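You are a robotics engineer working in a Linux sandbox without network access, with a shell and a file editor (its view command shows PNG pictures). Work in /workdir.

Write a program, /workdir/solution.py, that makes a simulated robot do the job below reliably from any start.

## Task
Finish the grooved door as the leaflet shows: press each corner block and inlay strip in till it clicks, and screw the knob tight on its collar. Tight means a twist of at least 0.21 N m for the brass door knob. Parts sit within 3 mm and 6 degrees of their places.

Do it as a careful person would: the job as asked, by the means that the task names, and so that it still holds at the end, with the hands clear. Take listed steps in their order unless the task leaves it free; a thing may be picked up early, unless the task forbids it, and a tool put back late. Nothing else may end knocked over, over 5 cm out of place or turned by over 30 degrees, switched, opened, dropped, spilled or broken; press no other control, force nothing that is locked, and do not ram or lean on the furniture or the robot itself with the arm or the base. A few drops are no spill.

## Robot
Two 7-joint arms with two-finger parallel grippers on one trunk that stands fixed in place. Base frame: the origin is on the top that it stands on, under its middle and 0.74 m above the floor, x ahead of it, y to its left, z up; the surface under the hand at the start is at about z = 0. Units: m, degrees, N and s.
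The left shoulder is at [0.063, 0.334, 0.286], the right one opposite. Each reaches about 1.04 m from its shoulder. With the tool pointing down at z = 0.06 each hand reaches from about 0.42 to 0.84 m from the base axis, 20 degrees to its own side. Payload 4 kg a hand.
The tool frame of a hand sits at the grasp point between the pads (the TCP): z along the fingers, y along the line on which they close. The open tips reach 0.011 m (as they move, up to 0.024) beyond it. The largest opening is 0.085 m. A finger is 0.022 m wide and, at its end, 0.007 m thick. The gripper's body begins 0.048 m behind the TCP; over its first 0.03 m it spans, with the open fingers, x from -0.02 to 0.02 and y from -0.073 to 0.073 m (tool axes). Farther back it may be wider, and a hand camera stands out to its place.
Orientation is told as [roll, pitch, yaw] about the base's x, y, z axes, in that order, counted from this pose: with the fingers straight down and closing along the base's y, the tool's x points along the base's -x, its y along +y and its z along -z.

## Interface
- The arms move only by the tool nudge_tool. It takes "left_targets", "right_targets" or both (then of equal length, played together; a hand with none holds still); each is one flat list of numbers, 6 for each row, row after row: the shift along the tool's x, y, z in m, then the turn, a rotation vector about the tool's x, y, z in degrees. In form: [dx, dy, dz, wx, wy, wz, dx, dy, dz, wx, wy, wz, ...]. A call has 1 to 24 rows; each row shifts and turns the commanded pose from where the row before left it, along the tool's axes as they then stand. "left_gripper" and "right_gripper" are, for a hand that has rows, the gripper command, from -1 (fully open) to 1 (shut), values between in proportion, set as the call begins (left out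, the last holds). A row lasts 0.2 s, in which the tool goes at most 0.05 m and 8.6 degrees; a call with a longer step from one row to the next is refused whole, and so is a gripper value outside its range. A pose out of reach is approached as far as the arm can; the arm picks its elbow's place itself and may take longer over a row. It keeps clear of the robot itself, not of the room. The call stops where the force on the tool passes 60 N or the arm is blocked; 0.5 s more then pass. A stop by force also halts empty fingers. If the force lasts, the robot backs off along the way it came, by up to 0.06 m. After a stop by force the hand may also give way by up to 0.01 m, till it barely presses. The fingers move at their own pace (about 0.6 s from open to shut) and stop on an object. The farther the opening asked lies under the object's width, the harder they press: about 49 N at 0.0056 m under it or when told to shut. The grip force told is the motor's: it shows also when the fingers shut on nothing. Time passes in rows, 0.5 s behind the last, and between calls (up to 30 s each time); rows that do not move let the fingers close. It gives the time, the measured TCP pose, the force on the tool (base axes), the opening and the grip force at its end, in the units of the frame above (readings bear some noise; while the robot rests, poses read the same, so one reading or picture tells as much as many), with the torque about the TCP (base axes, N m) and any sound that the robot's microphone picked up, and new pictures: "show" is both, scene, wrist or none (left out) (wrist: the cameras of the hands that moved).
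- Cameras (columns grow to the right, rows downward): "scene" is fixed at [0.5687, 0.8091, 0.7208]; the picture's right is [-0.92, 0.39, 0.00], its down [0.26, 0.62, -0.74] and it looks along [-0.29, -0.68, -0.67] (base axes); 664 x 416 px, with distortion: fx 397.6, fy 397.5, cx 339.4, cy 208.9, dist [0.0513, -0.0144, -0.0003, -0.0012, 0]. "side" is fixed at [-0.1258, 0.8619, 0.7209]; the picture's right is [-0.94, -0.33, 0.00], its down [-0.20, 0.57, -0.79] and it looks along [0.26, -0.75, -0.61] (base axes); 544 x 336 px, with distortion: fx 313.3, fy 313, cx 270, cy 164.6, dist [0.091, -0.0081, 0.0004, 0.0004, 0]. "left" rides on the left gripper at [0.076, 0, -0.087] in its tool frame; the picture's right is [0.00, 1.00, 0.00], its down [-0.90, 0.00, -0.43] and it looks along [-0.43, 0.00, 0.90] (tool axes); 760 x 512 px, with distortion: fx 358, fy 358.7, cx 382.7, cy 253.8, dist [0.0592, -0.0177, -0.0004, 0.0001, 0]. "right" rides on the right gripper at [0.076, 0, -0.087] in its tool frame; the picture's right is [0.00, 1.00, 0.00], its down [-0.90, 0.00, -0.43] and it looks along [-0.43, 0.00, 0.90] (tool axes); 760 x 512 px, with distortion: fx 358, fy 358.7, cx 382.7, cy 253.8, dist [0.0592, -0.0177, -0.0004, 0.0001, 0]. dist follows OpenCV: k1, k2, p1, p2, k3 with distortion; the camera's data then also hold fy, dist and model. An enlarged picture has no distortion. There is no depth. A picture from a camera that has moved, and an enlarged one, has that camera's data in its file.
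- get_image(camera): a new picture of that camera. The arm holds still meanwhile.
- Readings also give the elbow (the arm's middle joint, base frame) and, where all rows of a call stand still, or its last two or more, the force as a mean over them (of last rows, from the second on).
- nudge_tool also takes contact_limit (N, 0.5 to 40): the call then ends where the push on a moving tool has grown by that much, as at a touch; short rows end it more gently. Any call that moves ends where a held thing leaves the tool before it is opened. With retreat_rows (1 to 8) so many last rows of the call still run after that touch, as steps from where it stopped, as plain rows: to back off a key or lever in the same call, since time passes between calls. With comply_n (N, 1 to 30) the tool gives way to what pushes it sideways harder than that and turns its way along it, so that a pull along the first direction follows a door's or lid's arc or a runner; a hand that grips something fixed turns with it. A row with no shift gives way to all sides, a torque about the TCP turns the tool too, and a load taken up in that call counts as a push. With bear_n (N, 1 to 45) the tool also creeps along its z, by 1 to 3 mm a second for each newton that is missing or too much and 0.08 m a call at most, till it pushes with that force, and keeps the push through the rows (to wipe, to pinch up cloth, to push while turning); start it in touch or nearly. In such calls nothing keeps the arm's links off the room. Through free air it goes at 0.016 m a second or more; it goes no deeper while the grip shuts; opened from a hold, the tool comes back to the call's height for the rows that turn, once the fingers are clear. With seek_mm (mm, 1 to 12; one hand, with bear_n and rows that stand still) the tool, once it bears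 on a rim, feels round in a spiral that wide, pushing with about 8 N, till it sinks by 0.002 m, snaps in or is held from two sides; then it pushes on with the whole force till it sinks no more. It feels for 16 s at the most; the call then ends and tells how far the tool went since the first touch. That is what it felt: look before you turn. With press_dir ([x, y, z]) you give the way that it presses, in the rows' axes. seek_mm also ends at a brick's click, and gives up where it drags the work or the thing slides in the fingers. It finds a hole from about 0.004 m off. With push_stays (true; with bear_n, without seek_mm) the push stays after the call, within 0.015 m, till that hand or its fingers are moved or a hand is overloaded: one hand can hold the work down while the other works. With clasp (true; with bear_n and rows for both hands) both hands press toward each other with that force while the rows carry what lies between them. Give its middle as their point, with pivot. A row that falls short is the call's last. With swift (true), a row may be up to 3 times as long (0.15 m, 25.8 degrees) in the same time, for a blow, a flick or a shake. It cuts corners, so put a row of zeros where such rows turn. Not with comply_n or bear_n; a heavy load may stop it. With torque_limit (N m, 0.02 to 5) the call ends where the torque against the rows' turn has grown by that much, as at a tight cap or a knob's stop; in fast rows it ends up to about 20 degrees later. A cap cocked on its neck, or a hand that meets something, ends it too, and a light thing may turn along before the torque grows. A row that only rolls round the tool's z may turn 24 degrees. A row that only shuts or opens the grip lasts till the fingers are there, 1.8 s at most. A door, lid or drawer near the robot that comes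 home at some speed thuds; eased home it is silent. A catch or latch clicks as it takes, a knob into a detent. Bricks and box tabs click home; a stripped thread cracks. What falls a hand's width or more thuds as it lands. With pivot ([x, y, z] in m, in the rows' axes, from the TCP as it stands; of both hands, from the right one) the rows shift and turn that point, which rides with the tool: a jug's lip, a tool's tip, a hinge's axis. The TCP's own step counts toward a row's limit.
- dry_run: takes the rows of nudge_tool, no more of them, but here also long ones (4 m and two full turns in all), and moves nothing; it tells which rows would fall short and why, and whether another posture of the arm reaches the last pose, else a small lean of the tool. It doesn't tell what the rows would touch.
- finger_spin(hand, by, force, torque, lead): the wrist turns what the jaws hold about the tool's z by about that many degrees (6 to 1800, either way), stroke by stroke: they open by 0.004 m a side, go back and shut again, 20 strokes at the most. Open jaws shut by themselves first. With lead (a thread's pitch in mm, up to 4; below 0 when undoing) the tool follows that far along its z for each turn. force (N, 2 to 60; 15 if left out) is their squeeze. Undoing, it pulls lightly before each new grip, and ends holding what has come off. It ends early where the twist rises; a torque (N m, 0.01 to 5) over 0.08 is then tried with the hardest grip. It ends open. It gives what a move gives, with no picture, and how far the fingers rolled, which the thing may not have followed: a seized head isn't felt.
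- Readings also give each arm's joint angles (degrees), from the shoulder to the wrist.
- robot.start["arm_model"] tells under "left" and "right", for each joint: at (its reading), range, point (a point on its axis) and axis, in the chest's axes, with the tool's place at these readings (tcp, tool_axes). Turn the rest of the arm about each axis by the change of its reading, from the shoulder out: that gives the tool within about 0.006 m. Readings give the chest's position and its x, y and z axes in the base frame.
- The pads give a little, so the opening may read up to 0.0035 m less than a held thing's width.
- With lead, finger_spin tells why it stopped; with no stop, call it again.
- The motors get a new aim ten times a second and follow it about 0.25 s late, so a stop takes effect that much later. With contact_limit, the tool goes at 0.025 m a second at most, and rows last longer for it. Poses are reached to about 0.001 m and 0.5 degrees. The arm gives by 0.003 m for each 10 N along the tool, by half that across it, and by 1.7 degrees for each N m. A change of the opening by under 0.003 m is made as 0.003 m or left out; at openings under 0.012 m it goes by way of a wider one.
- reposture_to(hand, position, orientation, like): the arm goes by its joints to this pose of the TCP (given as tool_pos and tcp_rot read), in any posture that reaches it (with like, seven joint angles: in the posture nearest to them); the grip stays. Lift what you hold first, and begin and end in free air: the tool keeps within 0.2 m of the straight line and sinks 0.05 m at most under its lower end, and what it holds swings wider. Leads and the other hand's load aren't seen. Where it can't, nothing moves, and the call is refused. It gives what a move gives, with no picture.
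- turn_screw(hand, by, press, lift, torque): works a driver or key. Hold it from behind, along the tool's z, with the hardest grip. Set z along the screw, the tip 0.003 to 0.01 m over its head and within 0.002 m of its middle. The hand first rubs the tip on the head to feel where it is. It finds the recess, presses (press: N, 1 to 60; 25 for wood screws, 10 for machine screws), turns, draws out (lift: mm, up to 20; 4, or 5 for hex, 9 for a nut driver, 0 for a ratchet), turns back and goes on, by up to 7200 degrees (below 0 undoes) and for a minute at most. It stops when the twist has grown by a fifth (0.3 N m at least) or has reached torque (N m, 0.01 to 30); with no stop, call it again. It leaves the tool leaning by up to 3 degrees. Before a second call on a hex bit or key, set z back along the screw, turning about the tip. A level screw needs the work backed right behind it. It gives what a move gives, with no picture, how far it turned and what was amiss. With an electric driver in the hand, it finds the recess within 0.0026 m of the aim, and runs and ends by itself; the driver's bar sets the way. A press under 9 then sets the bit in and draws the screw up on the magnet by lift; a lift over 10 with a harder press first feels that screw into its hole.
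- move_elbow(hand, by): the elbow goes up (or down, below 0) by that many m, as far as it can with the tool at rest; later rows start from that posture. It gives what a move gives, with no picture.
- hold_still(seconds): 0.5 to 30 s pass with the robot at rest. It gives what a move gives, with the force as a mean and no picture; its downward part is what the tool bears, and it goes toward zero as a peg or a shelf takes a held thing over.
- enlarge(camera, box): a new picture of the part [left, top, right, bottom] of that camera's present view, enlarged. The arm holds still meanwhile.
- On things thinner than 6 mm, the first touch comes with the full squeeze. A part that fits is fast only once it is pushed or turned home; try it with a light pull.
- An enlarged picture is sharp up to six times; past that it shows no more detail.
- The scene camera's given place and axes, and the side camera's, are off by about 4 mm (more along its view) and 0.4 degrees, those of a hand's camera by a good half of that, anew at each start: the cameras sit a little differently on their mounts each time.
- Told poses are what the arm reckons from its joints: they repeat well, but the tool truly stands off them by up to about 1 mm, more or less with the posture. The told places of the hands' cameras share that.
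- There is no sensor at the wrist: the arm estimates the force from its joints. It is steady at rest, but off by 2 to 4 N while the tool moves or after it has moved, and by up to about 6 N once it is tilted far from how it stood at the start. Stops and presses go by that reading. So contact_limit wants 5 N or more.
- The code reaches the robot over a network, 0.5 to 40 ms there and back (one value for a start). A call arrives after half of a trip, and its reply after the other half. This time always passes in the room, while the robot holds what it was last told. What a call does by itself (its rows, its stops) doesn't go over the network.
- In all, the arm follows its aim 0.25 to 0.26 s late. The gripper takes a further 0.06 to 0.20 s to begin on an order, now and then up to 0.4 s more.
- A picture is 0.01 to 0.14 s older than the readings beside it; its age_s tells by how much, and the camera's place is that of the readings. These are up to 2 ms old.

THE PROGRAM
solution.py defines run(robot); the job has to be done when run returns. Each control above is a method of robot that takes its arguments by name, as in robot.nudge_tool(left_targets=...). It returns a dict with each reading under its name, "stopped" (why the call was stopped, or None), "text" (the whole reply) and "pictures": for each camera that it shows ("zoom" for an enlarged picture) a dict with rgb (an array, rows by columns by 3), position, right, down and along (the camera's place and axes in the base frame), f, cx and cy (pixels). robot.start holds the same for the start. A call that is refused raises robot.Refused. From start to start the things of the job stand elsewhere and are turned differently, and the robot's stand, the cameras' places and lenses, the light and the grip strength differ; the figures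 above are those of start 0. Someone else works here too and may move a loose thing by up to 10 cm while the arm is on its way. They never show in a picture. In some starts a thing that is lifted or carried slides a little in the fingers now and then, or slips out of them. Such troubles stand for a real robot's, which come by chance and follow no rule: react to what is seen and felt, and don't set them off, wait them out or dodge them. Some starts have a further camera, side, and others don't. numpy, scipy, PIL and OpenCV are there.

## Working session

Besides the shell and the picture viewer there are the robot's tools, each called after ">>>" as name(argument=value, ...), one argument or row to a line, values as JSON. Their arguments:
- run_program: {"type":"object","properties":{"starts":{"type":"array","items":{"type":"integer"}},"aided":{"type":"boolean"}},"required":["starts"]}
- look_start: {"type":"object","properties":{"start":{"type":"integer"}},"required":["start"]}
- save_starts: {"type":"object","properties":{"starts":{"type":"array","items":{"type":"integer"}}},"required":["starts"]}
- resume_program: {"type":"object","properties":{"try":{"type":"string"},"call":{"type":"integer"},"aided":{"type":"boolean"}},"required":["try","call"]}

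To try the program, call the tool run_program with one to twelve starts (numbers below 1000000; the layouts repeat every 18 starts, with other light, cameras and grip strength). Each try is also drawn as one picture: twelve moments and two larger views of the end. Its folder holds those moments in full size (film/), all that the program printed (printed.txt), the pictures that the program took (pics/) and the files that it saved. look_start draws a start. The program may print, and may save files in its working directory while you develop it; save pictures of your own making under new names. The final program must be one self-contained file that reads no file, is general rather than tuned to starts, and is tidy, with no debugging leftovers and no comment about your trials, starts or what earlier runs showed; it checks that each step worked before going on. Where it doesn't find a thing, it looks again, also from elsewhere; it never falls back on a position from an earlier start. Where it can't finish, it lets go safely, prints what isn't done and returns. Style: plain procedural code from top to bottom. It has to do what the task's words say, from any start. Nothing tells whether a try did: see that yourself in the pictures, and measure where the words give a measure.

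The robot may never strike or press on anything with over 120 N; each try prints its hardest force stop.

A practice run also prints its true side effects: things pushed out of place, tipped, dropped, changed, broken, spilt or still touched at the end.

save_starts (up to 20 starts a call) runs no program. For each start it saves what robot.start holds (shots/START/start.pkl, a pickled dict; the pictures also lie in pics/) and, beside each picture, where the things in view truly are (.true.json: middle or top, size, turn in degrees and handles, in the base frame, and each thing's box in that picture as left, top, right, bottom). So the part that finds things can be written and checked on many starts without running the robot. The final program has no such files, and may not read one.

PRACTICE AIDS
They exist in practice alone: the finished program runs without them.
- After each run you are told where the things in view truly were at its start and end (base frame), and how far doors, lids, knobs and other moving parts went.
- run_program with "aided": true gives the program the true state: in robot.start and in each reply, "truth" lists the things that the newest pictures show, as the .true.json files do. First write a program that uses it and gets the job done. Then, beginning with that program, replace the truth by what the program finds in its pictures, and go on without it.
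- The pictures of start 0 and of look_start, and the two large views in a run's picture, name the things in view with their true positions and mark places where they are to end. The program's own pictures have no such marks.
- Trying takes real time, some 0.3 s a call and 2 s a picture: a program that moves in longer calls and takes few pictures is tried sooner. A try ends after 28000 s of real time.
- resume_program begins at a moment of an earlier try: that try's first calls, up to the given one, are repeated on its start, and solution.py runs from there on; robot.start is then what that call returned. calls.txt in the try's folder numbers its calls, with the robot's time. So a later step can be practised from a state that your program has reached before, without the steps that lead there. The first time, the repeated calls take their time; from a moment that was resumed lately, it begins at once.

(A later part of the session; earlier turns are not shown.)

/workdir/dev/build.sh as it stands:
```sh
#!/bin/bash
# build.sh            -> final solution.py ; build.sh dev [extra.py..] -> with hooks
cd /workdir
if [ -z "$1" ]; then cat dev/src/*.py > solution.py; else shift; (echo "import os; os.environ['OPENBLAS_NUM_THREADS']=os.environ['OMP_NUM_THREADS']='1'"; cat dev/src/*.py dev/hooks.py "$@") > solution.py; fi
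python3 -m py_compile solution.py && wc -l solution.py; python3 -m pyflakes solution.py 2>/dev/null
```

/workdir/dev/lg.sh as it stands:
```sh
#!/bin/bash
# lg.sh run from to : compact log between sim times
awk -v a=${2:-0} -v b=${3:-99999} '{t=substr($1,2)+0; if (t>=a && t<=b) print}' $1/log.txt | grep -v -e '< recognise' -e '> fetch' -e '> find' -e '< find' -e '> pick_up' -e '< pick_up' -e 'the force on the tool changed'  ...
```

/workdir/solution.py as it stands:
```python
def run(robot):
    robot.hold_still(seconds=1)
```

>>> resume_program(
  try="023_start93",
  call=438,
  aided=true,
)

```text
start 93: the program ran to its end; ended at 629 s after 1 calls; force stops 0; side effects: inlay long was dropped, not set down; inlay block was dropped, not set down; inlay block was dropped, not set down; picture: runs/025_start93/film.png
truly, at the start (base frame, m): knob collar middle [0.119, -0.21, 0.004], turned -115.0 degrees; corner block middle [0.467, -0.398, 0.008], turned 4.0 degrees; corner block middle [0.443, 0.037, 0.008], turned 38.0 degrees; corner block middle [0.345, -0.388, 0.008], turned -42.0 degrees; corner block middle [0.289, -0.418, 0.008], turned -49.0 degrees; long inlay strip middle [0.132, 0.215, 0.006], turned 1.0 degrees; long inlay strip middle [0.263, 0.299, 0.014], turned 1.0 degrees; short inlay strip middle [0.213, -0.493, 0.006], turned 82.0 degrees; short inlay strip middle [0.574, -0.229, 0.006], turned 101.0 degrees; brass inlay strip middle [0.32, 0.447, 0.006], turned -38.0 degrees; brass door knob middle [0.506, -0.318, 0.015], turned 22.0 degrees; leaflet middle [0.578, 0.046, 0.133], turned -90.0 degrees; grooved laminate door middle [0.28, 0.0, 0.018], turned -90.0 degrees; short strip board middle [0.298, -0.292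, 0.006], turned -90.0 degrees; long strip board middle [0.263, 0.299, 0.006], turned -89.0 degrees
truly, at the end (base frame, m): knob collar middle [0.119, -0.21, 0.004], turned -115.0 degrees; corner block middle [0.212, 0.12, 0.02], turned -180.0 degrees; corner block middle [0.348, -0.12, 0.02], turned 0.0 degrees; corner block middle [0.212, -0.12, 0.02], turned 0.0 degrees; corner block middle [0.348, 0.12, 0.02], turned -180.0 degrees; long inlay strip middle [0.348, 0.0, 0.02], turned -90.0 degrees; long inlay strip middle [0.263, 0.299, 0.014], turned 1.0 degrees; short inlay strip middle [0.213, -0.493, 0.006], turned 82.0 degrees; short inlay strip middle [0.574, -0.229, 0.006], turned 101.0 degrees; brass inlay strip middle [0.32, 0.447, 0.006], turned -38.0 degrees; brass door knob middle [0.506, -0.318, 0.015], turned 22.0 degrees; grooved laminate door middle [0.28, 0.0, 0.018], turned -90.0 degrees; leaflet middle [0.578, 0.046, 0.133], turned -90.0 degrees; short strip board middle [0.298, -0.292, 0.006], turned -90.0 degrees; long strip board middle [0.263, 0.299, 0.006], turned -89.0 degrees
```

>>> resume_program(
  try="023_start93",
  call=213,
  aided=true,
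)

```text
start 93: the program ran to its end; ended at 336 s after 1 calls; force stops 0; side effects: none; picture: runs/026_start93/film.png
truly, at the start (base frame, m): knob collar middle [0.119, -0.21, 0.004], turned -115.0 degrees; corner block middle [0.467, -0.398, 0.008], turned 4.0 degrees; corner block middle [0.443, 0.037, 0.008], turned 38.0 degrees; corner block middle [0.345, -0.388, 0.008], turned -42.0 degrees; corner block middle [0.289, -0.418, 0.008], turned -49.0 degrees; long inlay strip middle [0.132, 0.215, 0.006], turned 1.0 degrees; long inlay strip middle [0.263, 0.299, 0.014], turned 1.0 degrees; short inlay strip middle [0.213, -0.493, 0.006], turned 82.0 degrees; short inlay strip middle [0.574, -0.229, 0.006], turned 101.0 degrees; brass inlay strip middle [0.32, 0.447, 0.006], turned -38.0 degrees; brass door knob middle [0.506, -0.318, 0.015], turned 22.0 degrees; leaflet middle [0.578, 0.046, 0.133], turned -90.0 degrees; grooved laminate door middle [0.28, 0.0, 0.018], turned -90.0 degrees; short strip board middle [0.298, -0.292, 0.006], turned -90.0 degrees; long strip board middle [0.263, 0.299, 0.006], turned -89.0 degrees
truly, at the end (base frame, m): knob collar middle [0.119, -0.21, 0.004], turned -115.0 degrees; corner block middle [0.524, -0.448, 0.008], turned 10.0 degrees; corner block middle [0.348, -0.12, 0.02], turned 0.0 degrees; corner block middle [0.212, -0.12, 0.02], turned 0.0 degrees; corner block middle [0.48, -0.219, 0.009], turned 152.0 degrees; long inlay strip middle [0.132, 0.215, 0.006], turned 1.0 degrees; long inlay strip middle [0.263, 0.299, 0.014], turned 1.0 degrees; short inlay strip middle [0.213, -0.493, 0.006], turned 82.0 degrees; short inlay strip middle [0.574, -0.229, 0.006], turned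 101.0 degrees; brass inlay strip middle [0.32, 0.447, 0.006], turned -38.0 degrees; brass door knob middle [0.506, -0.318, 0.015], turned 22.0 degrees; short strip board middle [0.298, -0.292, 0.006], turned -90.0 degrees; leaflet middle [0.578, 0.046, 0.133], turned -90.0 degrees; grooved laminate door middle [0.28, 0.0, 0.018], turned -90.0 degrees; long strip board middle [0.263, 0.299, 0.006], turned -89.0 degrees
```

```bash
cd /workdir; W=200 dev/lg.sh runs/023_start93 70 630 | grep -A12 -e '> insert' -e '> set_down' | grep -e feel_towards -e insert -e set_down -e nudge | cut -c1-150
```

```text
[107 #51] > insert
[110 #55] < feel_towards -> 0.0005 P([ 348.7 -120.2 55.4]|[ 179.3 -0.1 -179.8]) F[0.5, 0.0, 0.1] w0.0241 
[117 #66] < feel_towards -> 0.0033 P([ 348.4 -119.7 46.1]|[ 179.7 0. -179.9]) F[-1.8, 0.5, 6.9] w0.0241 
[124 #71] < feel_towards -> 0.0044 P([ 348.9 -119.9 53.1]|[-179.9 -0.1 -179.9]) F[0.9, 0.0, 1.7] w0.0 
[126 #72] ! nudge_tool: ['heard: snap']
[126 #72] nudge {'bear_n': 25} P([ 348.5 -119.9 52.1]|[-179.9 0. -180. ]) F[-3.2, 7.6, 24.4] w0.0 T [0.43, 0.28, 0.11]
[182 #113] > set_down
[198 #119] < feel_towards -> 0.0006 P([ -0.4 -191.2 28.1]|[-180. 44.4 -158.3]) F[-2.1, 2.1, 4.1] w0.0241 
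[214 #130] < feel_towards -> 0.0005 P([ 36.1 -175.9 30.1]|[ 179.9 -45.2 -157.6]) F[0.7, 0.8, -0.2] w0.0384 
[218 #135] > set_down
[235 #141] < feel_towards -> 0.0011 P([ 0.4 -175. 28.6]|[-179.5 45.1 151.8]) F[0.1, 3.3, 2.4] w0.0241 
[264 #155] < feel_towards -> 0.0010 P([ 17. -183.3 32.5]|[-179.8 0.1 150.9]) F[2.0, -0.6, 1.7] w0.0381 
[271 #161] > insert
[273 #165] < feel_towards -> 0.0007 P([ 213.4 -119.7 54.8]|[179.8 0.2 179.8]) F[1.2, -0.5, -0.6] w0.0241 
[280 #175] < feel_towards -> 0.0034 P([ 211.9 -120.3 45.3]|[179.6 0.5 180. ]) F[0.1, 2.3, 6.8] w0.0241 
[287 #180] < feel_towards -> 0.0045 P([ 213.3 -119.6 53.2]|[-179.9 0.1 179.9]) F[-0.4, 0.6, 1.3] w0.0 
[289 #181] nudge {'bear_n': 25} P([ 213.3 -119.7 52.8]|[-179.9 0.2 179.9]) F[-1.8, 7.6, 25.3] w0.0 T [0.34, 0.06, 0.18]
[290 #182] ! nudge_tool: ['heard: snap']
[359 #231] > insert
[361 #235] < feel_towards -> 0.0008 P([347.4 106.9 56.1]|[-179.6 30.4 -89.5]) F[-0.6, -0.3, 1.1] w0.0241 
[369 #246] < feel_towards -> 0.0030 P([348.1 106.3 47. ]|[179.8 30.5 -89.7]) F[-2.4, -0.7, 7.3] w0.0241 
[377 #251] < feel_towards -> 0.0047 P([348.4 120.4 53.4]|[180. -0.1 -59.6]) F[0.5, 1.1, 2.4] w0.0 
[378 #252] ! nudge_tool: ['heard: snap']
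[378 #252] nudge {'bear_n': 25} P([348.5 120.3 52.1]|[-179.9 0.1 -59.7]) F[-3.3, -5.0, 24.2] w0.0 T [-0.37, -0.04, 0.04]
[445 #302] > set_down
[449 #303] ! nudge_tool: ['stopped in row 6 (right hand): the held thing left the tool
[471 #318] < feel_towards -> 0.0004 P([ 578.7 -467.3 31.6]|[-179.8 0. -20. ]) F[0.3, 0.2, 0.9] w0.0384 
[479 #324] > insert
[482 #328] < feel_towards -> 0.0005 P([213.6 118.6 55.4]|[-179.9 -0.6 89.9]) F[1.2, 0.6, 0.6] w0.0241 
[493 #345] < feel_towards -> 0.0027 P([212.1 119.4 46.5]|[179.7 -0.5 90.1]) F[2.1, -0.8, 7.3] w0.0241 
[607 #417] > insert
[610 #420] < feel_towards -> 0.0005 P([348.5 21.3 56.5]|[-179.8 -0.2 90.2]) F[0.3, 0.6, 0.1] w0.0119 
[618 #430] < feel_towards -> 0.0037 P([348.7 21.8 45.1]|[-179.5 1.1 90.1]) F[0.2, -0.1, 7.5] w0.0119 
[624 #435] < feel_towards -> 0.0045 P([348.6 0.4 53.2]|[180. 0.3 90.2]) F[0.2, 1.1, 1.7] w0.0 
[626 #436] ! nudge_tool: ['heard: snap']
[626 #436] nudge {'bear_n': 25} P([348.7 0.2 51.9]|[-180. -0.1 90.2]) F[-4.6, -5.4, 25.7] w0.0 T [-0.31, 0.1, 0.22]
```

```bash
cd /workdir; dev/build.sh dev
```

```text
2104 solution.py
```

>>> run_program(
  starts=[82,93,200,201,202,203,204,205,206,207,208,209],
)

```text
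start 82: the program ran to its end; ended at 843 s after 629 calls; force stops 0; side effects: none; picture: runs/027_start82/film.png
truly, at the start (base frame, m): knob collar middle [0.186, 0.02, 0.004], turned 178.0 degrees; corner block middle [0.516, -0.265, 0.008], turned 105.0 degrees; corner block middle [0.061, -0.142, 0.008], turned -45.0 degrees; corner block middle [0.65, -0.099, 0.008], turned -66.0 degrees; corner block middle [0.565, -0.124, 0.008], turned 101.0 degrees; long inlay strip middle [0.241, 0.429, 0.014], turned -6.0 degrees; long inlay strip middle [0.329, 0.375, 0.006], turned 2.0 degrees; short inlay strip middle [0.198, -0.296, 0.006], turned 133.0 degrees; short inlay strip middle [0.471, 0.013, 0.006], turned 170.0 degrees; brass inlay strip middle [0.354, 0.617, 0.006], turned 19.0 degrees; brass door knob middle [0.377, -0.277, 0.015], turned 79.0 degrees; short strip board middle [0.348, -0.143, 0.006], turned -90.0 degrees; leaflet middle [0.615, 0.156, 0.133], turned -90.0 degrees; grooved laminate door middle [0.33, 0.15, 0.018], turned -90.0 degrees; long strip board middle [0.246, 0.474, 0.006], turned -96.0 degrees
truly, at the end (base frame, m): knob collar middle [0.329, -0.009, 0.022], turned 147.0 degrees; corner block middle [0.262, 0.27, 0.02], turned 180.0 degrees; corner block middle [0.261, 0.03, 0.02], turned 0.0 degrees; corner block middle [0.398, 0.27, 0.02], turned -90.0 degrees; corner block middle [0.397, 0.03, 0.02], turned 180.0 degrees; long inlay strip middle [0.262, 0.15, 0.02], turned -90.0 degrees; long inlay strip middle [0.398, 0.15, 0.02], turned 90.0 degrees; short inlay strip middle [0.33, 0.27, 0.02], turned -90.0 degrees; short inlay strip middle [0.329, 0.03, 0.02], turned 90.0 degrees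; brass inlay strip middle [0.33, 0.15, 0.02], turned -90.0 degrees; brass door knob middle [0.329, -0.01, 0.041], turned 102.0 degrees; long strip board middle [0.246, 0.474, 0.006], turned -96.0 degrees; short strip board middle [0.348, -0.143, 0.006], turned -90.0 degrees
The door is finished.

start 93: the program ran to its end; ended at 1148 s after 765 calls; force stops 0; side effects: none; picture: runs/027_start93/film.png
truly, at the start (base frame, m): knob collar middle [0.119, -0.21, 0.004], turned -115.0 degrees; corner block middle [0.467, -0.398, 0.008], turned 4.0 degrees; corner block middle [0.443, 0.037, 0.008], turned 38.0 degrees; corner block middle [0.345, -0.388, 0.008], turned -42.0 degrees; corner block middle [0.289, -0.418, 0.008], turned -49.0 degrees; long inlay strip middle [0.132, 0.215, 0.006], turned 1.0 degrees; long inlay strip middle [0.263, 0.299, 0.014], turned 1.0 degrees; short inlay strip middle [0.213, -0.493, 0.006], turned 82.0 degrees; short inlay strip middle [0.574, -0.229, 0.006], turned 101.0 degrees; brass inlay strip middle [0.32, 0.447, 0.006], turned -38.0 degrees; brass door knob middle [0.506, -0.318, 0.015], turned 22.0 degrees; leaflet middle [0.578, 0.046, 0.133], turned -90.0 degrees; grooved laminate door middle [0.28, 0.0, 0.018], turned -90.0 degrees; short strip board middle [0.298, -0.292, 0.006], turned -90.0 degrees; long strip board middle [0.263, 0.299, 0.006], turned -89.0 degrees
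truly, at the end (base frame, m): knob collar middle [0.279, -0.161, 0.022], turned -175.0 degrees; corner block middle [0.211, -0.12, 0.02], turned 90.0 degrees; corner block middle [0.347, -0.12, 0.02], turned 0.0 degrees; corner block middle [0.348, 0.12, 0.02], turned -90.0 degrees; corner block middle [0.212, 0.12, 0.02], turned 180.0 degrees; long inlay strip middle [0.348, 0.0, 0.02], turned 90.0 degrees; long inlay strip middle [0.212, 0.0, 0.02], turned -90.0 degrees; short inlay strip middle [0.279, -0.12, 0.02], turned 90.0 degrees; short inlay strip middle [0.28, 0.12, 0.02], turned 90.0 degrees; brass inlay strip middle [0.28, 0.0, 0.02], turned 90.0 degrees; brass door knob middle [0.279, -0.16, 0.041], turned 92.0 degrees; short strip board middle [0.298, -0.292, 0.006], turned -90.0 degrees; long strip board middle [0.263, 0.299, 0.006], turned -89.0 degrees
Mishap: the fingers did not close properly on the block.
Mishap: the right hand was stopped on its way.
Mishap: the right hand was stopped on its way.
Mishap: the right hand was stopped on its way.
Mishap: the left hand was stopped on its way.
The door is finished.

start 200: the program ran to its end; ended at 665 s after 496 calls; force stops 0; side effects: none; picture: runs/027_start200/film.png
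truly, at the start (base frame, m): knob collar middle [0.515, -0.217, 0.004], turned -17.0 degrees; corner block middle [0.504, -0.272, 0.008], turned 34.0 degrees; corner block middle [0.596, -0.193, 0.008], turned -8.0 degrees; corner block middle [0.212, -0.315, 0.008], turned -56.0 degrees; corner block middle [0.312, -0.275, 0.008], turned 55.0 degrees; long inlay strip middle [0.292, 0.392, 0.014], turned 6.0 degrees; long inlay strip middle [0.287, 0.437, 0.014], turned 6.0 degrees; short inlay strip middle [0.085, -0.184, 0.006], turned 90.0 degrees; short inlay strip middle [0.394, -0.314, 0.006], turned 29.0 degrees; brass inlay strip middle [0.311, 0.59, 0.006], turned -26.0 degrees; brass door knob middle [0.284, -0.376, 0.015], turned -144.0 degrees; leaflet middle [0.615, 0.052, 0.133], turned -92.0 degrees; short strip board middle [0.348, -0.143, 0.006], turned -90.0 degrees; grooved laminate door middle [0.33, 0.15, 0.018], turned -90.0 degrees
truly, at the end (base frame, m): knob collar middle [0.331, -0.01, 0.022], turned -15.0 degrees; corner block middle [0.398, 0.27, 0.02], turned 90.0 degrees; corner block middle [0.399, 0.03, 0.02], turned 0.0 degrees; corner block middle [0.262, 0.27, 0.02], turned -90.0 degrees; corner block middle [0.263, 0.03, 0.02], turned -180.0 degrees; long inlay strip middle [0.398, 0.15, 0.02], turned -90.0 degrees; long inlay strip middle [0.262, 0.15, 0.02], turned -90.0 degrees; short inlay strip middle [0.331, 0.03, 0.02], turned -90.0 degrees; short inlay strip middle [0.33, 0.27, 0.02], turned -90.0 degrees; brass inlay strip middle [0.33, 0.15, 0.02], turned -90.0 degrees; brass door knob middle [0.284, -0.376, 0.015], turned -144.0 degrees; long strip board middle [0.288, 0.436, 0.006], turned -85.0 degrees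; short strip board middle [0.348, -0.143, 0.006], turned -90.0 degrees
Mishap: the right hand was stopped on its way.
Mishap: the collar is not in its seat.
Mishap: no free spot for the collar.
Mishap: no free spot for the collar.
Mishap: no free spot for the collar.
Mishap: no free spot for the collar.
Mishap: no free spot for the collar.
Mishap: no free spot for the collar.
Mishap: no free spot for the collar.
Mishap: no free spot for the collar.
Mishap: no free spot for the collar.
Mishap: no free spot for the collar.
Mishap: no free spot for the collar.
Mishap: no free spot for the collar.
Mishap: no free spot for the collar.
Not done: collar, knob.

start 201: the program ran to its end; ended at 709 s after 495 calls; force stops 0; side effects: none; picture: runs/027_start201/film.png
truly, at the start (base frame, m): knob collar middle [0.119, -0.21, 0.004], turned -115.0 degrees; corner block middle [0.467, -0.398, 0.008], turned 4.0 degrees; corner block middle [0.443, 0.037, 0.008], turned 38.0 degrees; corner block middle [0.345, -0.388, 0.008], turned -42.0 degrees; corner block middle [0.289, -0.418, 0.008], turned -49.0 degrees; long inlay strip middle [0.132, 0.215, 0.006], turned 1.0 degrees; long inlay strip middle [0.263, 0.299, 0.014], turned 1.0 degrees; short inlay strip middle [0.213, -0.493, 0.006], turned 82.0 degrees; short inlay strip middle [0.574, -0.229, 0.006], turned 101.0 degrees; brass inlay strip middle [0.32, 0.447, 0.006], turned -38.0 degrees; brass door knob middle [0.506, -0.318, 0.015], turned 22.0 degrees; leaflet middle [0.578, 0.046, 0.133], turned -90.0 degrees; short strip board middle [0.298, -0.292, 0.006], turned -90.0 degrees; grooved laminate door middle [0.28, 0.0, 0.018], turned -90.0 degrees
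truly, at the end (base frame, m): knob collar middle [0.119, -0.21, 0.004], turned -115.0 degrees; corner block middle [0.348, 0.12, 0.02], turned 0.0 degrees; corner block middle [0.348, -0.12, 0.02], turned 90.0 degrees; corner block middle [0.212, -0.12, 0.02], turned 0.0 degrees; corner block middle [0.212, 0.12, 0.02], turned 90.0 degrees; long inlay strip middle [0.348, 0.0, 0.02], turned -90.0 degrees; long inlay strip middle [0.212, 0.0, 0.02], turned 90.0 degrees; short inlay strip middle [0.28, -0.12, 0.02], turned -90.0 degrees; short inlay strip middle [0.28, 0.12, 0.02], turned 90.0 degrees; brass inlay strip middle [0.347, -0.111, 0.034], turned 45.0 degrees; brass door knob middle [0.506, -0.318, 0.015], turned 22.0 degrees; short strip board middle [0.298, -0.292, 0.006], turned -90.0 degrees; long strip board middle [0.263, 0.3, 0.006], turned -89.0 degrees
Mishap: the right hand was stopped on its way.
Mishap: the right hand was stopped on its way.
Mishap: the fingers did not close properly on the brass strip.
Mishap: the fingers did not close properly on the brass strip.
Mishap: no free spot for the brass strip.
Mishap: no free spot for the brass strip.
Mishap: no free spot for the brass strip.
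Mishap: no free spot for the brass strip.
Mishap: no free spot for the brass strip.
Mishap: no free spot for the brass strip.
Mishap: no free spot for the brass strip.
Mishap: no free spot for the brass strip.
Mishap: no free spot for the brass strip.
Mishap: no free spot for the brass strip.
Mishap: no free spot for the brass strip.
Not done: brass strip, collar, knob.

start 202: the program ran to its end; ended at 970 s after 680 calls; force stops 0; side effects: none; picture: runs/027_start202/film.png
truly, at the start (base frame, m): knob collar middle [0.63, -0.236, 0.004], turned 33.0 degrees; corner block middle [0.165, -0.353, 0.008], turned -85.0 degrees; corner block middle [0.534, -0.294, 0.008], turned 0.0 degrees; corner block middle [0.159, -0.289, 0.008], turned -57.0 degrees; corner block middle [0.617, -0.21, 0.009], turned 32.0 degrees; long inlay strip middle [0.298, 0.274, 0.006], turned 180.0 degrees; long inlay strip middle [0.33, 0.355, 0.014], turned 0.0 degrees; short inlay strip middle [0.366, -0.17, 0.008], turned -90.0 degrees; short inlay strip middle [0.291, -0.387, 0.006], turned 61.0 degrees; brass inlay strip middle [0.292, 0.508, 0.006], turned -164.0 degrees; brass door knob middle [0.461, -0.413, 0.015], turned 161.0 degrees; grooved laminate door middle [0.33, 0.05, 0.018], turned -90.0 degrees; leaflet middle [0.59, 0.091, 0.133], turned -97.0 degrees; short strip board middle [0.348, -0.242, 0.006], turned -90.0 degrees; long strip board middle [0.33, 0.355, 0.006], turned -90.0 degrees
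truly, at the end (base frame, m): knob collar middle [0.328, -0.11, 0.022], turned 62.0 degrees; corner block middle [0.399, 0.17, 0.02], turned 180.0 degrees; corner block middle [0.397, -0.07, 0.02], turned 0.0 degrees; corner block middle [0.261, -0.07, 0.02], turned 0.0 degrees; corner block middle [0.263, 0.17, 0.02], turned -180.0 degrees; long inlay strip middle [0.398, 0.05, 0.02], turned -90.0 degrees; long inlay strip middle [0.262, 0.05, 0.02], turned -90.0 degrees; short inlay strip middle [0.329, -0.07, 0.02], turned 90.0 degrees; short inlay strip middle [0.331, 0.17, 0.02], turned 90.0 degrees; brass inlay strip middle [0.33, 0.05, 0.02], turned 90.0 degrees; brass door knob middle [0.329, -0.11, 0.041], turned -132.0 degrees; short strip board middle [0.348, -0.242, 0.006], turned -90.0 degrees; long strip board middle [0.33, 0.356, 0.006], turned -90.0 degrees
Mishap: the short strip is no longer where it was.
The door is finished.

start 203: the program ran to its end; ended at 893 s after 656 calls; force stops 0; side effects: none; picture: runs/027_start203/film.png
truly, at the start (base frame, m): knob collar middle [0.255, -0.317, 0.004], turned -134.0 degrees; corner block middle [0.387, -0.266, 0.008], turned 41.0 degrees; corner block middle [0.317, -0.233, 0.008], turned -51.0 degrees; corner block middle [0.488, -0.034, 0.008], turned -82.0 degrees; corner block middle [0.476, 0.027, 0.008], turned -69.0 degrees; long inlay strip middle [0.377, 0.604, 0.006], turned -12.0 degrees; long inlay strip middle [0.306, 0.441, 0.014], turned 4.0 degrees; short inlay strip middle [0.089, -0.157, 0.006], turned 119.0 degrees; short inlay strip middle [0.103, -0.015, 0.006], turned -15.0 degrees; brass inlay strip middle [0.303, 0.486, 0.014], turned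 4.0 degrees; brass door knob middle [0.449, -0.342, 0.015], turned 124.0 degrees; leaflet middle [0.622, 0.153, 0.133], turned -90.0 degrees; grooved laminate door middle [0.33, 0.15, 0.018], turned -90.0 degrees; short strip board middle [0.348, -0.143, 0.006], turned -90.0 degrees; long strip board middle [0.306, 0.441, 0.006], turned -86.0 degrees
truly, at the end (base frame, m): knob collar middle [0.33, -0.01, 0.022], turned -44.0 degrees; corner block middle [0.398, 0.27, 0.02], turned -180.0 degrees; corner block middle [0.262, 0.03, 0.02], turned -90.0 degrees; corner block middle [0.398, 0.03, 0.02], turned -90.0 degrees; corner block middle [0.262, 0.27, 0.02], turned -90.0 degrees; long inlay strip middle [0.262, 0.15, 0.02], turned 90.0 degrees; long inlay strip middle [0.398, 0.15, 0.02], turned -90.0 degrees; short inlay strip middle [0.33, 0.03, 0.02], turned -90.0 degrees; short inlay strip middle [0.33, 0.27, 0.02], turned 90.0 degrees; brass inlay strip middle [0.33, 0.15, 0.02], turned -90.0 degrees; brass door knob middle [0.33, -0.01, 0.041], turned -178.0 degrees; long strip board middle [0.307, 0.44, 0.006], turned -86.0 degrees; short strip board middle [0.348, -0.143, 0.006], turned -90.0 degrees
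Mishap: the block is no longer where it was.
The door is finished.

start 204: the program ran to its end; ended at 898 s after 655 calls; force stops 0; side effects: none; picture: runs/027_start204/film.png
truly, at the start (base frame, m): knob collar middle [0.349, -0.24, 0.004], turned 120.0 degrees; corner block middle [0.08, -0.217, 0.008], turned -25.0 degrees; corner block middle [0.162, -0.005, 0.008], turned 55.0 degrees; corner block middle [0.108, -0.08, 0.008], turned 145.0 degrees; corner block middle [0.598, -0.199, 0.008], turned 121.0 degrees; long inlay strip middle [0.357, 0.397, 0.014], turned 0.0 degrees; long inlay strip middle [0.496, 0.544, 0.006], turned 179.0 degrees; short inlay strip middle [0.182, -0.212, 0.006], turned -163.0 degrees; short inlay strip middle [0.285, -0.155, 0.014], turned -90.0 degrees; brass inlay strip middle [0.472, 0.233, 0.006], turned -95.0 degrees; brass door knob middle [0.54, -0.148, 0.015], turned 45.0 degrees; leaflet middle [0.61, 0.172, 0.133], turned -92.0 degrees; short strip board middle [0.347, -0.143, 0.006], turned -90.0 degrees; grooved laminate door middle [0.33, 0.15, 0.018], turned -90.0 degrees; long strip board middle [0.356, 0.442, 0.006], turned -90.0 degrees
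truly, at the end (base frame, m): knob collar middle [0.33, -0.01, 0.022], turned 149.0 degrees; corner block middle [0.397, 0.27, 0.02], turned -180.0 degrees; corner block middle [0.398, 0.03, 0.02], turned 0.0 degrees; corner block middle [0.262, 0.029, 0.02], turned -180.0 degrees; corner block middle [0.261, 0.269, 0.02], turned -180.0 degrees; long inlay strip middle [0.398, 0.15, 0.02], turned -90.0 degrees; long inlay strip middle [0.262, 0.149, 0.02], turned 90.0 degrees; short inlay strip middle [0.329, 0.27, 0.02], turned -90.0 degrees; short inlay strip middle [0.33, 0.03, 0.02], turned -90.0 degrees; brass inlay strip middle [0.33, 0.15, 0.02], turned 90.0 degrees; brass door knob middle [0.33, -0.01, 0.041], turned 57.0 degrees; short strip board middle [0.347, -0.142, 0.006], turned -90.0 degrees; long strip board middle [0.356, 0.441, 0.006], turned -90.0 degrees
Mishap: the fingers did not close properly on the block.
The door is finished.

start 205: the program ran to its end; ended at 1056 s after 750 calls; force stops 0; side effects: none; picture: runs/027_start205/film.png
truly, at the start (base frame, m): knob collar middle [0.198, -0.642, 0.004], turned 135.0 degrees; corner block middle [0.073, -0.577, 0.008], turned 151.0 degrees; corner block middle [0.292, -0.651, 0.008], turned 112.0 degrees; corner block middle [0.365, -0.711, 0.008], turned 26.0 degrees; corner block middle [0.358, -0.653, 0.008], turned -115.0 degrees; long inlay strip middle [0.294, 0.163, 0.006], turned -9.0 degrees; long inlay strip middle [0.242, 0.041, 0.014], turned 1.0 degrees; short inlay strip middle [0.03, -0.675, 0.006], turned 98.0 degrees; short inlay strip middle [0.034, -0.216, 0.006], turned -16.0 degrees; brass inlay strip middle [0.241, 0.086, 0.014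], turned 1.0 degrees; brass door knob middle [0.039, -0.506, 0.015], turned -124.0 degrees; leaflet middle [0.499, -0.253, 0.133], turned -93.0 degrees; short strip board middle [0.248, -0.543, 0.006], turned -90.0 degrees; long strip board middle [0.242, 0.041, 0.006], turned -89.0 degrees
truly, at the end (base frame, m): knob collar middle [0.23, -0.409, 0.022], turned 104.0 degrees; corner block middle [0.162, -0.37, 0.02], turned -180.0 degrees; corner block middle [0.298, -0.37, 0.02], turned -90.0 degrees; corner block middle [0.162, -0.13, 0.02], turned -90.0 degrees; corner block middle [0.298, -0.13, 0.02], turned 0.0 degrees; long inlay strip middle [0.162, -0.25, 0.02], turned 90.0 degrees; long inlay strip middle [0.298, -0.25, 0.02], turned 90.0 degrees; short inlay strip middle [0.23, -0.13, 0.02], turned 90.0 degrees; short inlay strip middle [0.23, -0.37, 0.02], turned 90.0 degrees; brass inlay strip middle [0.23, -0.25, 0.02], turned 90.0 degrees; brass door knob middle [0.23, -0.41, 0.041], turned -55.0 degrees; short strip board middle [0.248, -0.543, 0.006], turned -90.0 degrees; grooved laminate door middle [0.23, -0.25, 0.018], turned -90.0 degrees
Mishap: the right hand was stopped on its way.
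Mishap: the fingers did not close properly on the long strip.
Mishap: the fingers did not close properly on the long strip.
The door is finished.

start 206: the program ran to its end; ended at 961 s after 698 calls; force stops 0; side effects: none; picture: runs/027_start206/film.png
truly, at the start (base frame, m): knob collar middle [0.135, -0.277, 0.004], turned 5.0 degrees; corner block middle [0.151, -0.017, 0.008], turned 157.0 degrees; corner block middle [0.371, -0.415, 0.008], turned -63.0 degrees; corner block middle [0.47, -0.146, 0.008], turned -12.0 degrees; corner block middle [0.474, -0.336, 0.008], turned -156.0 degrees; long inlay strip middle [0.285, 0.276, 0.014], turned 0.0 degrees; long inlay strip middle [0.285, 0.321, 0.014], turned 0.0 degrees; short inlay strip middle [0.341, -0.353, 0.006], turned -105.0 degrees; short inlay strip middle [0.185, -0.25, 0.006], turned 3.0 degrees; brass inlay strip middle [0.394, 0.472, 0.006], turned 12.0 degrees; brass door knob middle [0.173, -0.415, 0.015], turned -82.0 degrees; grooved laminate door middle [0.33, 0.05, 0.018], turned -90.0 degrees; leaflet middle [0.551, 0.104, 0.133], turned -90.0 degrees; short strip board middle [0.348, -0.243, 0.006], turned -90.0 degrees; long strip board middle [0.285, 0.321, 0.006], turned -90.0 degrees
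truly, at the end (base frame, m): knob collar middle [0.329, -0.109, 0.022], turned -85.0 degrees; corner block middle [0.261, -0.07, 0.02], turned -90.0 degrees; corner block middle [0.262, 0.17, 0.02], turned 0.0 degrees; corner block middle [0.397, -0.07, 0.02], turned 0.0 degrees; corner block middle [0.398, 0.17, 0.02], turned -90.0 degrees; long inlay strip middle [0.398, 0.05, 0.02], turned -90.0 degrees; long inlay strip middle [0.262, 0.05, 0.02], turned -90.0 degrees; short inlay strip middle [0.33, 0.17, 0.02], turned 90.0 degrees; short inlay strip middle [0.329, -0.07, 0.02], turned 90.0 degrees; brass inlay strip middle [0.33, 0.05, 0.02], turned 90.0 degrees; brass door knob middle [0.329, -0.11, 0.041], turned -132.0 degrees; short strip board middle [0.348, -0.243, 0.006], turned -90.0 degrees; long strip board middle [0.285, 0.321, 0.006], turned -90.0 degrees
Mishap: the fingers did not close properly on the knob.
Mishap: the fingers did not close properly on the knob.
The door is finished.

start 207: the program ran to its end; ended at 898 s after 644 calls; force stops 0; side effects: none; picture: runs/027_start207/film.png
truly, at the start (base frame, m): knob collar middle [0.145, -0.038, 0.004], turned -152.0 degrees; corner block middle [0.147, -0.123, 0.008], turned 52.0 degrees; corner block middle [0.333, -0.239, 0.008], turned 169.0 degrees; corner block middle [0.465, -0.246, 0.008], turned 40.0 degrees; corner block middle [0.505, -0.157, 0.008], turned -76.0 degrees; long inlay strip middle [0.484, 0.14, 0.006], turned -97.0 degrees; long inlay strip middle [0.36, 0.444, 0.014], turned 1.0 degrees; short inlay strip middle [0.063, -0.201, 0.006], turned -33.0 degrees; short inlay strip middle [0.094, 0.068, 0.006], turned -146.0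 degrees; brass inlay strip middle [0.228, 0.611, 0.006], turned -41.0 degrees; brass door knob middle [0.374, -0.291, 0.015], turned 170.0 degrees; leaflet middle [0.619, 0.14, 0.133], turned -90.0 degrees; grooved laminate door middle [0.33, 0.15, 0.018], turned -90.0 degrees; short strip board middle [0.348, -0.143, 0.006], turned -90.0 degrees; long strip board middle [0.36, 0.444, 0.006], turned -89.0 degrees
truly, at the end (base frame, m): knob collar middle [0.331, -0.009, 0.022], turned 177.0 degrees; corner block middle [0.262, 0.03, 0.02], turned 90.0 degrees; corner block middle [0.398, 0.27, 0.02], turned -90.0 degrees; corner block middle [0.262, 0.27, 0.02], turned 90.0 degrees; corner block middle [0.398, 0.03, 0.02], turned -90.0 degrees; long inlay strip middle [0.398, 0.15, 0.02], turned 90.0 degrees; long inlay strip middle [0.262, 0.15, 0.02], turned -90.0 degrees; short inlay strip middle [0.33, 0.27, 0.02], turned -90.0 degrees; short inlay strip middle [0.33, 0.03, 0.02], turned 90.0 degrees; brass inlay strip middle [0.33, 0.15, 0.02], turned -90.0 degrees; brass door knob middle [0.331, -0.01, 0.041], turned 125.0 degrees; short strip board middle [0.348, -0.143, 0.006], turned -90.0 degrees; long strip board middle [0.36, 0.444, 0.006], turned -89.0 degrees
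The door is finished.

start 208: the program ran to its end; ended at 981 s after 699 calls; force stops 0; side effects: none; picture: runs/027_start208/film.png
truly, at the start (base frame, m): knob collar middle [0.186, 0.02, 0.004], turned 178.0 degrees; corner block middle [0.516, -0.265, 0.008], turned 105.0 degrees; corner block middle [0.061, -0.142, 0.008], turned -45.0 degrees; corner block middle [0.65, -0.099, 0.008], turned -66.0 degrees; corner block middle [0.565, -0.124, 0.008], turned 101.0 degrees; long inlay strip middle [0.241, 0.429, 0.014], turned -6.0 degrees; long inlay strip middle [0.329, 0.375, 0.006], turned 2.0 degrees; short inlay strip middle [0.198, -0.296, 0.006], turned 133.0 degrees; short inlay strip middle [0.471, 0.013, 0.006], turned 170.0 degrees; brass inlay strip middle [0.354, 0.617, 0.006], turned 19.0 degrees; brass door knob middle [0.377, -0.277, 0.015], turned 79.0 degrees; leaflet middle [0.615, 0.156, 0.133], turned -90.0 degrees; short strip board middle [0.348, -0.143, 0.006], turned -90.0 degrees; grooved laminate door middle [0.33, 0.15, 0.018], turned -90.0 degrees; long strip board middle [0.246, 0.474, 0.006], turned -96.0 degrees
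truly, at the end (base frame, m): knob collar middle [0.33, -0.009, 0.022], turned 148.0 degrees; corner block middle [0.262, 0.27, 0.02], turned -180.0 degrees; corner block middle [0.262, 0.03, 0.02], turned 0.0 degrees; corner block middle [0.398, 0.27, 0.02], turned -90.0 degrees; corner block middle [0.398, 0.03, 0.02], turned -180.0 degrees; long inlay strip middle [0.262, 0.15, 0.02], turned 90.0 degrees; long inlay strip middle [0.398, 0.15, 0.02], turned -90.0 degrees; short inlay strip middle [0.33, 0.27, 0.02], turned -90.0 degrees; short inlay strip middle [0.33, 0.03, 0.02], turned -90.0 degrees; brass inlay strip middle [0.33, 0.15, 0.02], turned -90.0 degrees; brass door knob middle [0.33, -0.01, 0.041], turned 75.0 degrees; long strip board middle [0.247, 0.472, 0.006], turned -97.0 degrees; short strip board middle [0.348, -0.143, 0.006], turned -90.0 degrees
Mishap: the fingers did not close properly on the long strip.
Mishap: the long strip was not made out in the hand.
Mishap: the left hand was stopped on its way.
The door is finished.

start 209: the program ran to its end; ended at 981 s after 708 calls; force stops 0; side effects: none; picture: runs/027_start209/film.png
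truly, at the start (base frame, m): knob collar middle [0.448, -0.281, 0.004], turned 103.0 degrees; corner block middle [0.464, -0.154, 0.008], turned -163.0 degrees; corner block middle [0.497, -0.094, 0.008], turned -149.0 degrees; corner block middle [0.307, -0.119, 0.009], turned 98.0 degrees; corner block middle [0.283, -0.288, 0.008], turned -124.0 degrees; long inlay strip middle [0.262, 0.355, 0.014], turned 8.0 degrees; long inlay strip middle [0.256, 0.399, 0.014], turned 8.0 degrees; short inlay strip middle [0.026, -0.176, 0.006], turned 140.0 degrees; short inlay strip middle [0.28, -0.405, 0.006], turned -102.0 degrees; brass inlay strip middle [0.247, 0.529, 0.006], turned 19.0 degrees; brass door knob middle [0.527, -0.283, 0.015], turned -179.0 degrees; grooved laminate door middle [0.28, 0.1, 0.018], turned -90.0 degrees; leaflet middle [0.556, 0.19, 0.133], turned -95.0 degrees; short strip board middle [0.298, -0.193, 0.006], turned -90.0 degrees
truly, at the end (base frame, m): knob collar middle [0.278, -0.06, 0.022], turned -170.0 degrees; corner block middle [0.213, 0.22, 0.02], turned -90.0 degrees; corner block middle [0.349, 0.219, 0.02], turned -90.0 degrees; corner block middle [0.347, -0.021, 0.02], turned 180.0 degrees; corner block middle [0.211, -0.02, 0.02], turned -90.0 degrees; long inlay strip middle [0.348, 0.099, 0.02], turned -90.0 degrees; long inlay strip middle [0.212, 0.1, 0.02], turned -90.0 degrees; short inlay strip middle [0.279, -0.02, 0.02], turned 90.0 degrees; short inlay strip middle [0.281, 0.22, 0.02], turned -90.0 degrees; brass inlay strip middle [0.28, 0.1, 0.02], turned 90.0 degrees; brass door knob middle [0.279, -0.06, 0.041], turned 161.0 degrees; long strip board middle [0.256, 0.399, 0.006], turned -82.0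 degrees; short strip board middle [0.298, -0.193, 0.006], turned -90.0 degrees
Mishap: the short strip is no longer where it was.
The door is finished.
```

```bash
cd /workdir; W=210 dev/lg.sh runs/027_start200 570 660 | grep -v -e take_posture -e see_door | head -42 | cut -c1-200
```

```text
[571 #430] ! nudge_tool: ['head pan, tilt: [11.8, 66.2]']
[572 #431] ! nudge_tool: ['head pan, tilt: [11.8, 66.2]']
[572 #432] < examine -> True {collar P([ 515. -216.5 0.2]|[ 0.3 0.6 -0.9]) } v85 
[572 #432] < plan_grasp -> {hand=right joints=[ 14. 39. 0. 100. -1. 42. 76.] cost=2.1999 gap=0.0213 load={collar grip=P([ 0. 0. 24.8]|[180. 0. 90.])} opening=0.0480}
[574 #433] ! nudge_tool: ['head pan, tilt: [11.8, 66.2]']
[577 #434] ! nudge_tool: ['head pan, tilt: [11.8, 66.2]']
[578 #436] ! nudge_tool: ['head pan, tilt: [11.8, 66.2]']
[579 #437] ! nudge_tool: ['head pan, tilt: [11.8, 66.2]']
[581 #438] ! nudge_tool: ['head pan, tilt: [11.8, 66.2]']
[581 #438] < feel_towards -> 0.0009 P([ 515.8 -217.5 25.5]|[-179.3 -0.1 88.8]) F[-0.8, -0.6, -0.7] w0.0485 
[582 #439] ! nudge_tool: ['head pan, tilt: [11.8, 66.2]']
[582 #440] ! nudge_tool: ['head pan, tilt: [11.8, 66.2]']
[582 #440] < close_on -> None P([ 515.4 -217.6 25.6]|[-179.2 -0.6 88.7]) F[-0.1, -1.2, -1.8] w0.0329 
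[584 #441] ! nudge_tool: ['head pan, tilt: [11.8, 66.2]']
[584 #442] ! nudge_tool: ['head pan, tilt: [11.8, 66.2]']
[584 #443] < see_load -> P([ 514.8 -216.8 58. ]|[-0.1 0.2 -1.1]) grip change [ 0.45 0.03 -0.63 -0.84 -0.39 0.03] share 0.87 n 71 v87 
[587 #444] ! nudge_tool: ['head pan, tilt: [11.8, 66.2]']
[587 #444] > insert
[587 #445] < see_load -> P([328.5 -10. 96.7]|[-0.4 0.6 0.5]) grip change [ 0.02 -0.19 5.09 -0.31 0.68 -0. ] share 0.87 n 72 v88 
[587 #446] < aim -> P([330.3 -11. 38.2]|[-179.9 -1. 90. ]) to go [-1.2 2.19 78.34 -0.42 0.43 0.34] 
[588 #447] ! nudge_tool: ['head pan, tilt: [11.8, 66.2]']
[589 #448] ! nudge_tool: ['head pan, tilt: [11.8, 66.2]']
[589 #448] < feel_towards -> 0.0008 P([330.4 -11.6 60.7]|[-179.9 -0.8 89.8]) F[-0.4, -1.3, 0.5] w0.0329 
[590 #449] ! nudge_tool: ['head pan, tilt: [11.8, 66.2]']
[591 #450] ! nudge_tool: ['head pan, tilt: [11.8, 66.2]']
[591 #451] ! nudge_tool: ['head pan, tilt: [11.8, 66.2]']
[592 #452] ! nudge_tool: ['head pan, tilt: [11.8, 66.2]']
[592 #453] < see_load -> P([330.4 -9.9 40.4]|[0.1 0.3 0.5]) grip change [-0.01 0.09 0.09 0.19 0.11 0.06] share 0.85 n 72 v90 
[592 #454] < aim -> P([330.5 -10.5 38.3]|[-180. -0.9 89.9]) to go [-0.11 0.02 21.98 -0.09 0.04 0.36] 
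[593 #455] ! nudge_tool: ['head pan, tilt: [11.8, 66.2]']
[594 #456] ! nudge_tool: ['head pan, tilt: [11.8, 66.2]']
[594 #457] ! nudge_tool: ['head pan, tilt: [11.8, 66.2]']
[598 #458] < feel_towards -> 0.0069 P([330.3 -9.8 42.2]|[-179.9 -0.9 90.3]) F[-0.5, -0.1, 0.3] w0.0329 
[604 #459] ! nudge_tool: ['the right tool went since the first touch: [-0.0013, -0.0017, 0.0003]', 'head pan, tilt: [11.8, 66.2]', 'stopped in row 3 (right hand): it sank and bears again, or is held f
[604 #459] nudge {'bear_n': 10, 'seek_mm': 3} P([329.1 -11.4 42.3]|[179.4 -1.3 89.3]) F[0.3, -0.4, -0.9] w0.0329 T [0.08, -0.03, 0.04]
[606 #460] ! nudge_tool: ['head pan, tilt: [11.8, 66.2]']
[606 #461] < see_load -> P([328.8 -10.7 70.4]|[ 0.3 -0.5 -0.5]) grip change [ 0.01 -0.07 -0.04 -0.17 -0.07 0.04] share 0.86 n 72 v92 
[606 #462] < aim -> P([329.5 -11.3 38.2]|[-179.9 -1.1 89.7]) to go [-0.93 0.22 52.11 0.71 -0.23 -0.37] 
[607 #463] ! nudge_tool: ['head pan, tilt: [11.8, 66.2]']
[608 #464] ! nudge_tool: ['head pan, tilt: [11.8, 66.2]']
[608 #464] < feel_towards -> 0.0006 P([329.3 -11.4 59.6]|[-179.8 -1.2 89.9]) F[-0.8, 0.1, -0.4] w0.0329 
[609 #465] ! nudge_tool: ['head pan, tilt: [11.8, 66.2]']
```

```bash
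cd /workdir; n=$(grep -n 'fit_part brass' runs/027_start201/log.txt | head -1 | cut -d: -f1); t=$(sed -n "${n}p" runs/027_start201/log.txt | tr -d '[' | cut -d' ' -f1); W=230 dev/lg.sh runs/027_start201 $t 9999 | grep -v -e take_posture -e see_door | head -52 | cut -c1-220
```

```text
[547 #390] > fit_part brass strip P([ 0. 0. 12.]|[ 0. 0. 90.])
[551 #393] < examine -> True {brass strip P([324.8 454.1 5.9]|[-90.7 -0.1 142.2]) } v82 
[551 #393] < plan_grasp -> {hand=left joints=[ 7. 27. 30. 131. -29. 27. 83.] cost=6.2954 gap=0.0672 load={brass strip grip=P([-52.5 -8. 19.9]|[ 90. 0. -180.])} opening=0.0300}
[561 #402] < feel_towards -> 0.0004 P([360.2 414.9 26.8]|[-179.2 -0.3 -37.8]) F[0.5, 0.0, -0.1] w0.0299 
[563 #404] < close_on -> None P([360.2 414.8 26.8]|[-179.2 -0.3 -37.8]) F[0.2, -0.1, 1.1] w0.016 
[565 #407] < see_load -> P([324.6 453.5 63.6]|[-90.6 -0.1 142.2]) grip change [-0.36 -0.21 0.08 0.19 0.23 -0.8 ] share 0.74 n 96 v84 
[565 #407] < plan_handover -> {giving={hand=left joints=[ 17. 34. 0. 116. -72. 47. 49.] cost=0.3146 gap=0.0587} taking={hand=right joints=[ 3. 12. 0. 135. -67. 49. 45.] cost=1.0038 gap=0.0243} load={brass strip grip=P([1
[565 #407] > hand_over
[574 #412] < see_load -> P([364. -7.1 118. ]|[-44.9 1.5 175.8]) grip change [-1.15 2.48 -0.15 -0.04 -0.06 2.68] share 0.90 n 76 v85 
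[575 #414] < see_load -> P([363.7 -7.1 118.4]|[-45.3 1.6 175.6]) grip change [ 0.25 -0.51 0.16 -0.36 0.25 0. ] share 0.89 n 68 v86 
[577 #415] < feel_towards -> 0.0005 P([350.4 -29.1 140.7]|[-134.7 -1.8 -4.3]) F[-0.2, 1.3, 0.6] w0.0275 
[579 #417] < close_on -> None P([350.9 -30. 140.6]|[-134.7 -1.8 -4.3]) F[0.2, 1.6, 1.5] w0.0121 
[581 #420] < see_load -> P([363.6 -7.3 117.5]|[-45.2 1.7 175.9]) grip change [ 0.56 -0.06 -0.93 0.08 -0.22 0.22] share 0.88 n 70 v87 
[589 #422] ! nudge_tool: ['stopped in row 14 (right hand): the held thing left the tool
[589 #422] X move_through TROUBLE the right hand was stopped on its way
[589 #422] > back_off
[590 #423] > fit_part brass strip P([ 0. 0. 12.]|[ 0. 0. 90.])
[590 #423] > search_near [ 0.2813 -0.0094 0.1205]
[601 #430] < examine -> True {brass strip P([275.9 -10.6 24.1]|[-89.5 0.1 84.9]) } v90 
[601 #430] < plan_grasp -> {hand=right joints=[ 75. 27. 30. 125. -24. 34. 57.] cost=6.0200 gap=0.0859 load={brass strip grip=P([52.5 8. 19.9]|[90. -0. 0.])} opening=0.0300}
[611 #439] < feel_towards -> 0.0005 P([262.9 -60.8 46. ]|[-179.5 1.4 84.9]) F[-0.4, 1.2, -0.3] w0.0304 
[613 #441] < close_on -> None P([262.9 -60.8 46.1]|[-179.5 1.4 84.9]) F[-0.4, 1.3, -0.5] w0.0121 
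[615 #444] < see_load -> P([277.3 -9.6 84.4]|[-88.6 0.2 85.2]) grip change [ 0.32 -2.1 -2.41 0.7 -0.17 -1.55] share 0.62 n 46 v92 
[615 #444] < plan_handover -> {giving={hand=right joints=[ 14. 38. 0. 96. -20. 84. 66.] cost=0.2808 gap=0.0829} taking={hand=left joints=[ 94. 16. 0. 125. 69. 50. -38.] cost=1.2533 gap=0.0232} load={brass strip grip=P([1
[615 #444] > hand_over
[628 #450] < see_load -> P([345.1 -98.2 150.7]|[-47.3 -0.4 72. ]) grip change [-0.05 -0.22 1.31 0.62 -0.42 -0.05] share 0.65 n 74 v93 
[629 #452] < see_load -> P([345.3 -98.2 150.3]|[-46.8 -0.8 72.4]) grip change [ 0.01 0.19 -0.51 0.57 -0.6 -0.05] share 0.62 n 66 v94 
[631 #453] < feel_towards -> 0.0011 P([326. -81.1 173.4]|[-133.4 1.1 -107.5]) F[-1.5, 0.2, 0.0] w0.0281 
[634 #456] X close_on TROUBLE the fingers did not close properly on the brass strip
[634 #456] > back_off
[636 #458] > fit_part brass strip P([ 0. 0. 12.]|[ 0. 0. 90.])
[636 #459] < see_load -> P([347. -96.7 150.8]|[-46.9 0.2 71.7]) grip change [ 1.84 -1.38 -0.81 -0.17 1.2 0.2 ] share 0.59 n 48 v95 
[636 #459] < plan_handover -> {giving={hand=right joints=[ 5. 33. 0. 102. -28. 84. 62.] cost=0.1468 gap=0.1077} taking={hand=left joints=[ 61. 3. -15. 125. 56. 30. 7.] cost=0.9653 gap=0.0244} load={brass strip grip=P([10
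[636 #459] > hand_over
[653 #466] < see_load -> P([ 350. -112.1 181.2]|[-41. -0.8 53.6]) grip change [-2.11 0.83 1.13 0.07 -1.25 -0.11] share 0.56 n 74 v96 
[654 #468] < see_load -> P([ 348.8 -112.6 181.2]|[-39.7 -1.2 53.9]) grip change [-1.45 -0.01 0.25 1.27 -0.5 -0.01] share 0.57 n 66 v97 
[657 #469] < feel_towards -> 0.0004 P([338.3 -92.3 206.3]|[-140.2 1.3 -126.3]) F[-1.5, 0.8, -0.2] w0.0284 
[659 #470] ! nudge_tool: ['stopped in row 1 (left hand): the held thing left the tool
[660 #471] X close_on TROUBLE the fingers did not close properly on the brass strip
[660 #471] > back_off
[663 #473] > fit_part brass strip P([ 0. 0. 12.]|[ 0. 0. 90.])
[663 #473] > set_down
[663 #473] < plan_laying -> None 
[663 #473] X set_down TROUBLE no free spot for the brass strip
[663 #473] > back_off
[666 #475] > fit_part brass strip P([ 0. 0. 12.]|[ 0. 0. 90.])
[666 #475] > set_down
[666 #475] < plan_laying -> None 
[666 #475] X set_down TROUBLE no free spot for the brass strip
[666 #475] > back_off
[669 #477] > fit_part brass strip P([ 0. 0. 12.]|[ 0. 0. 90.])
[669 #477] > set_down
```

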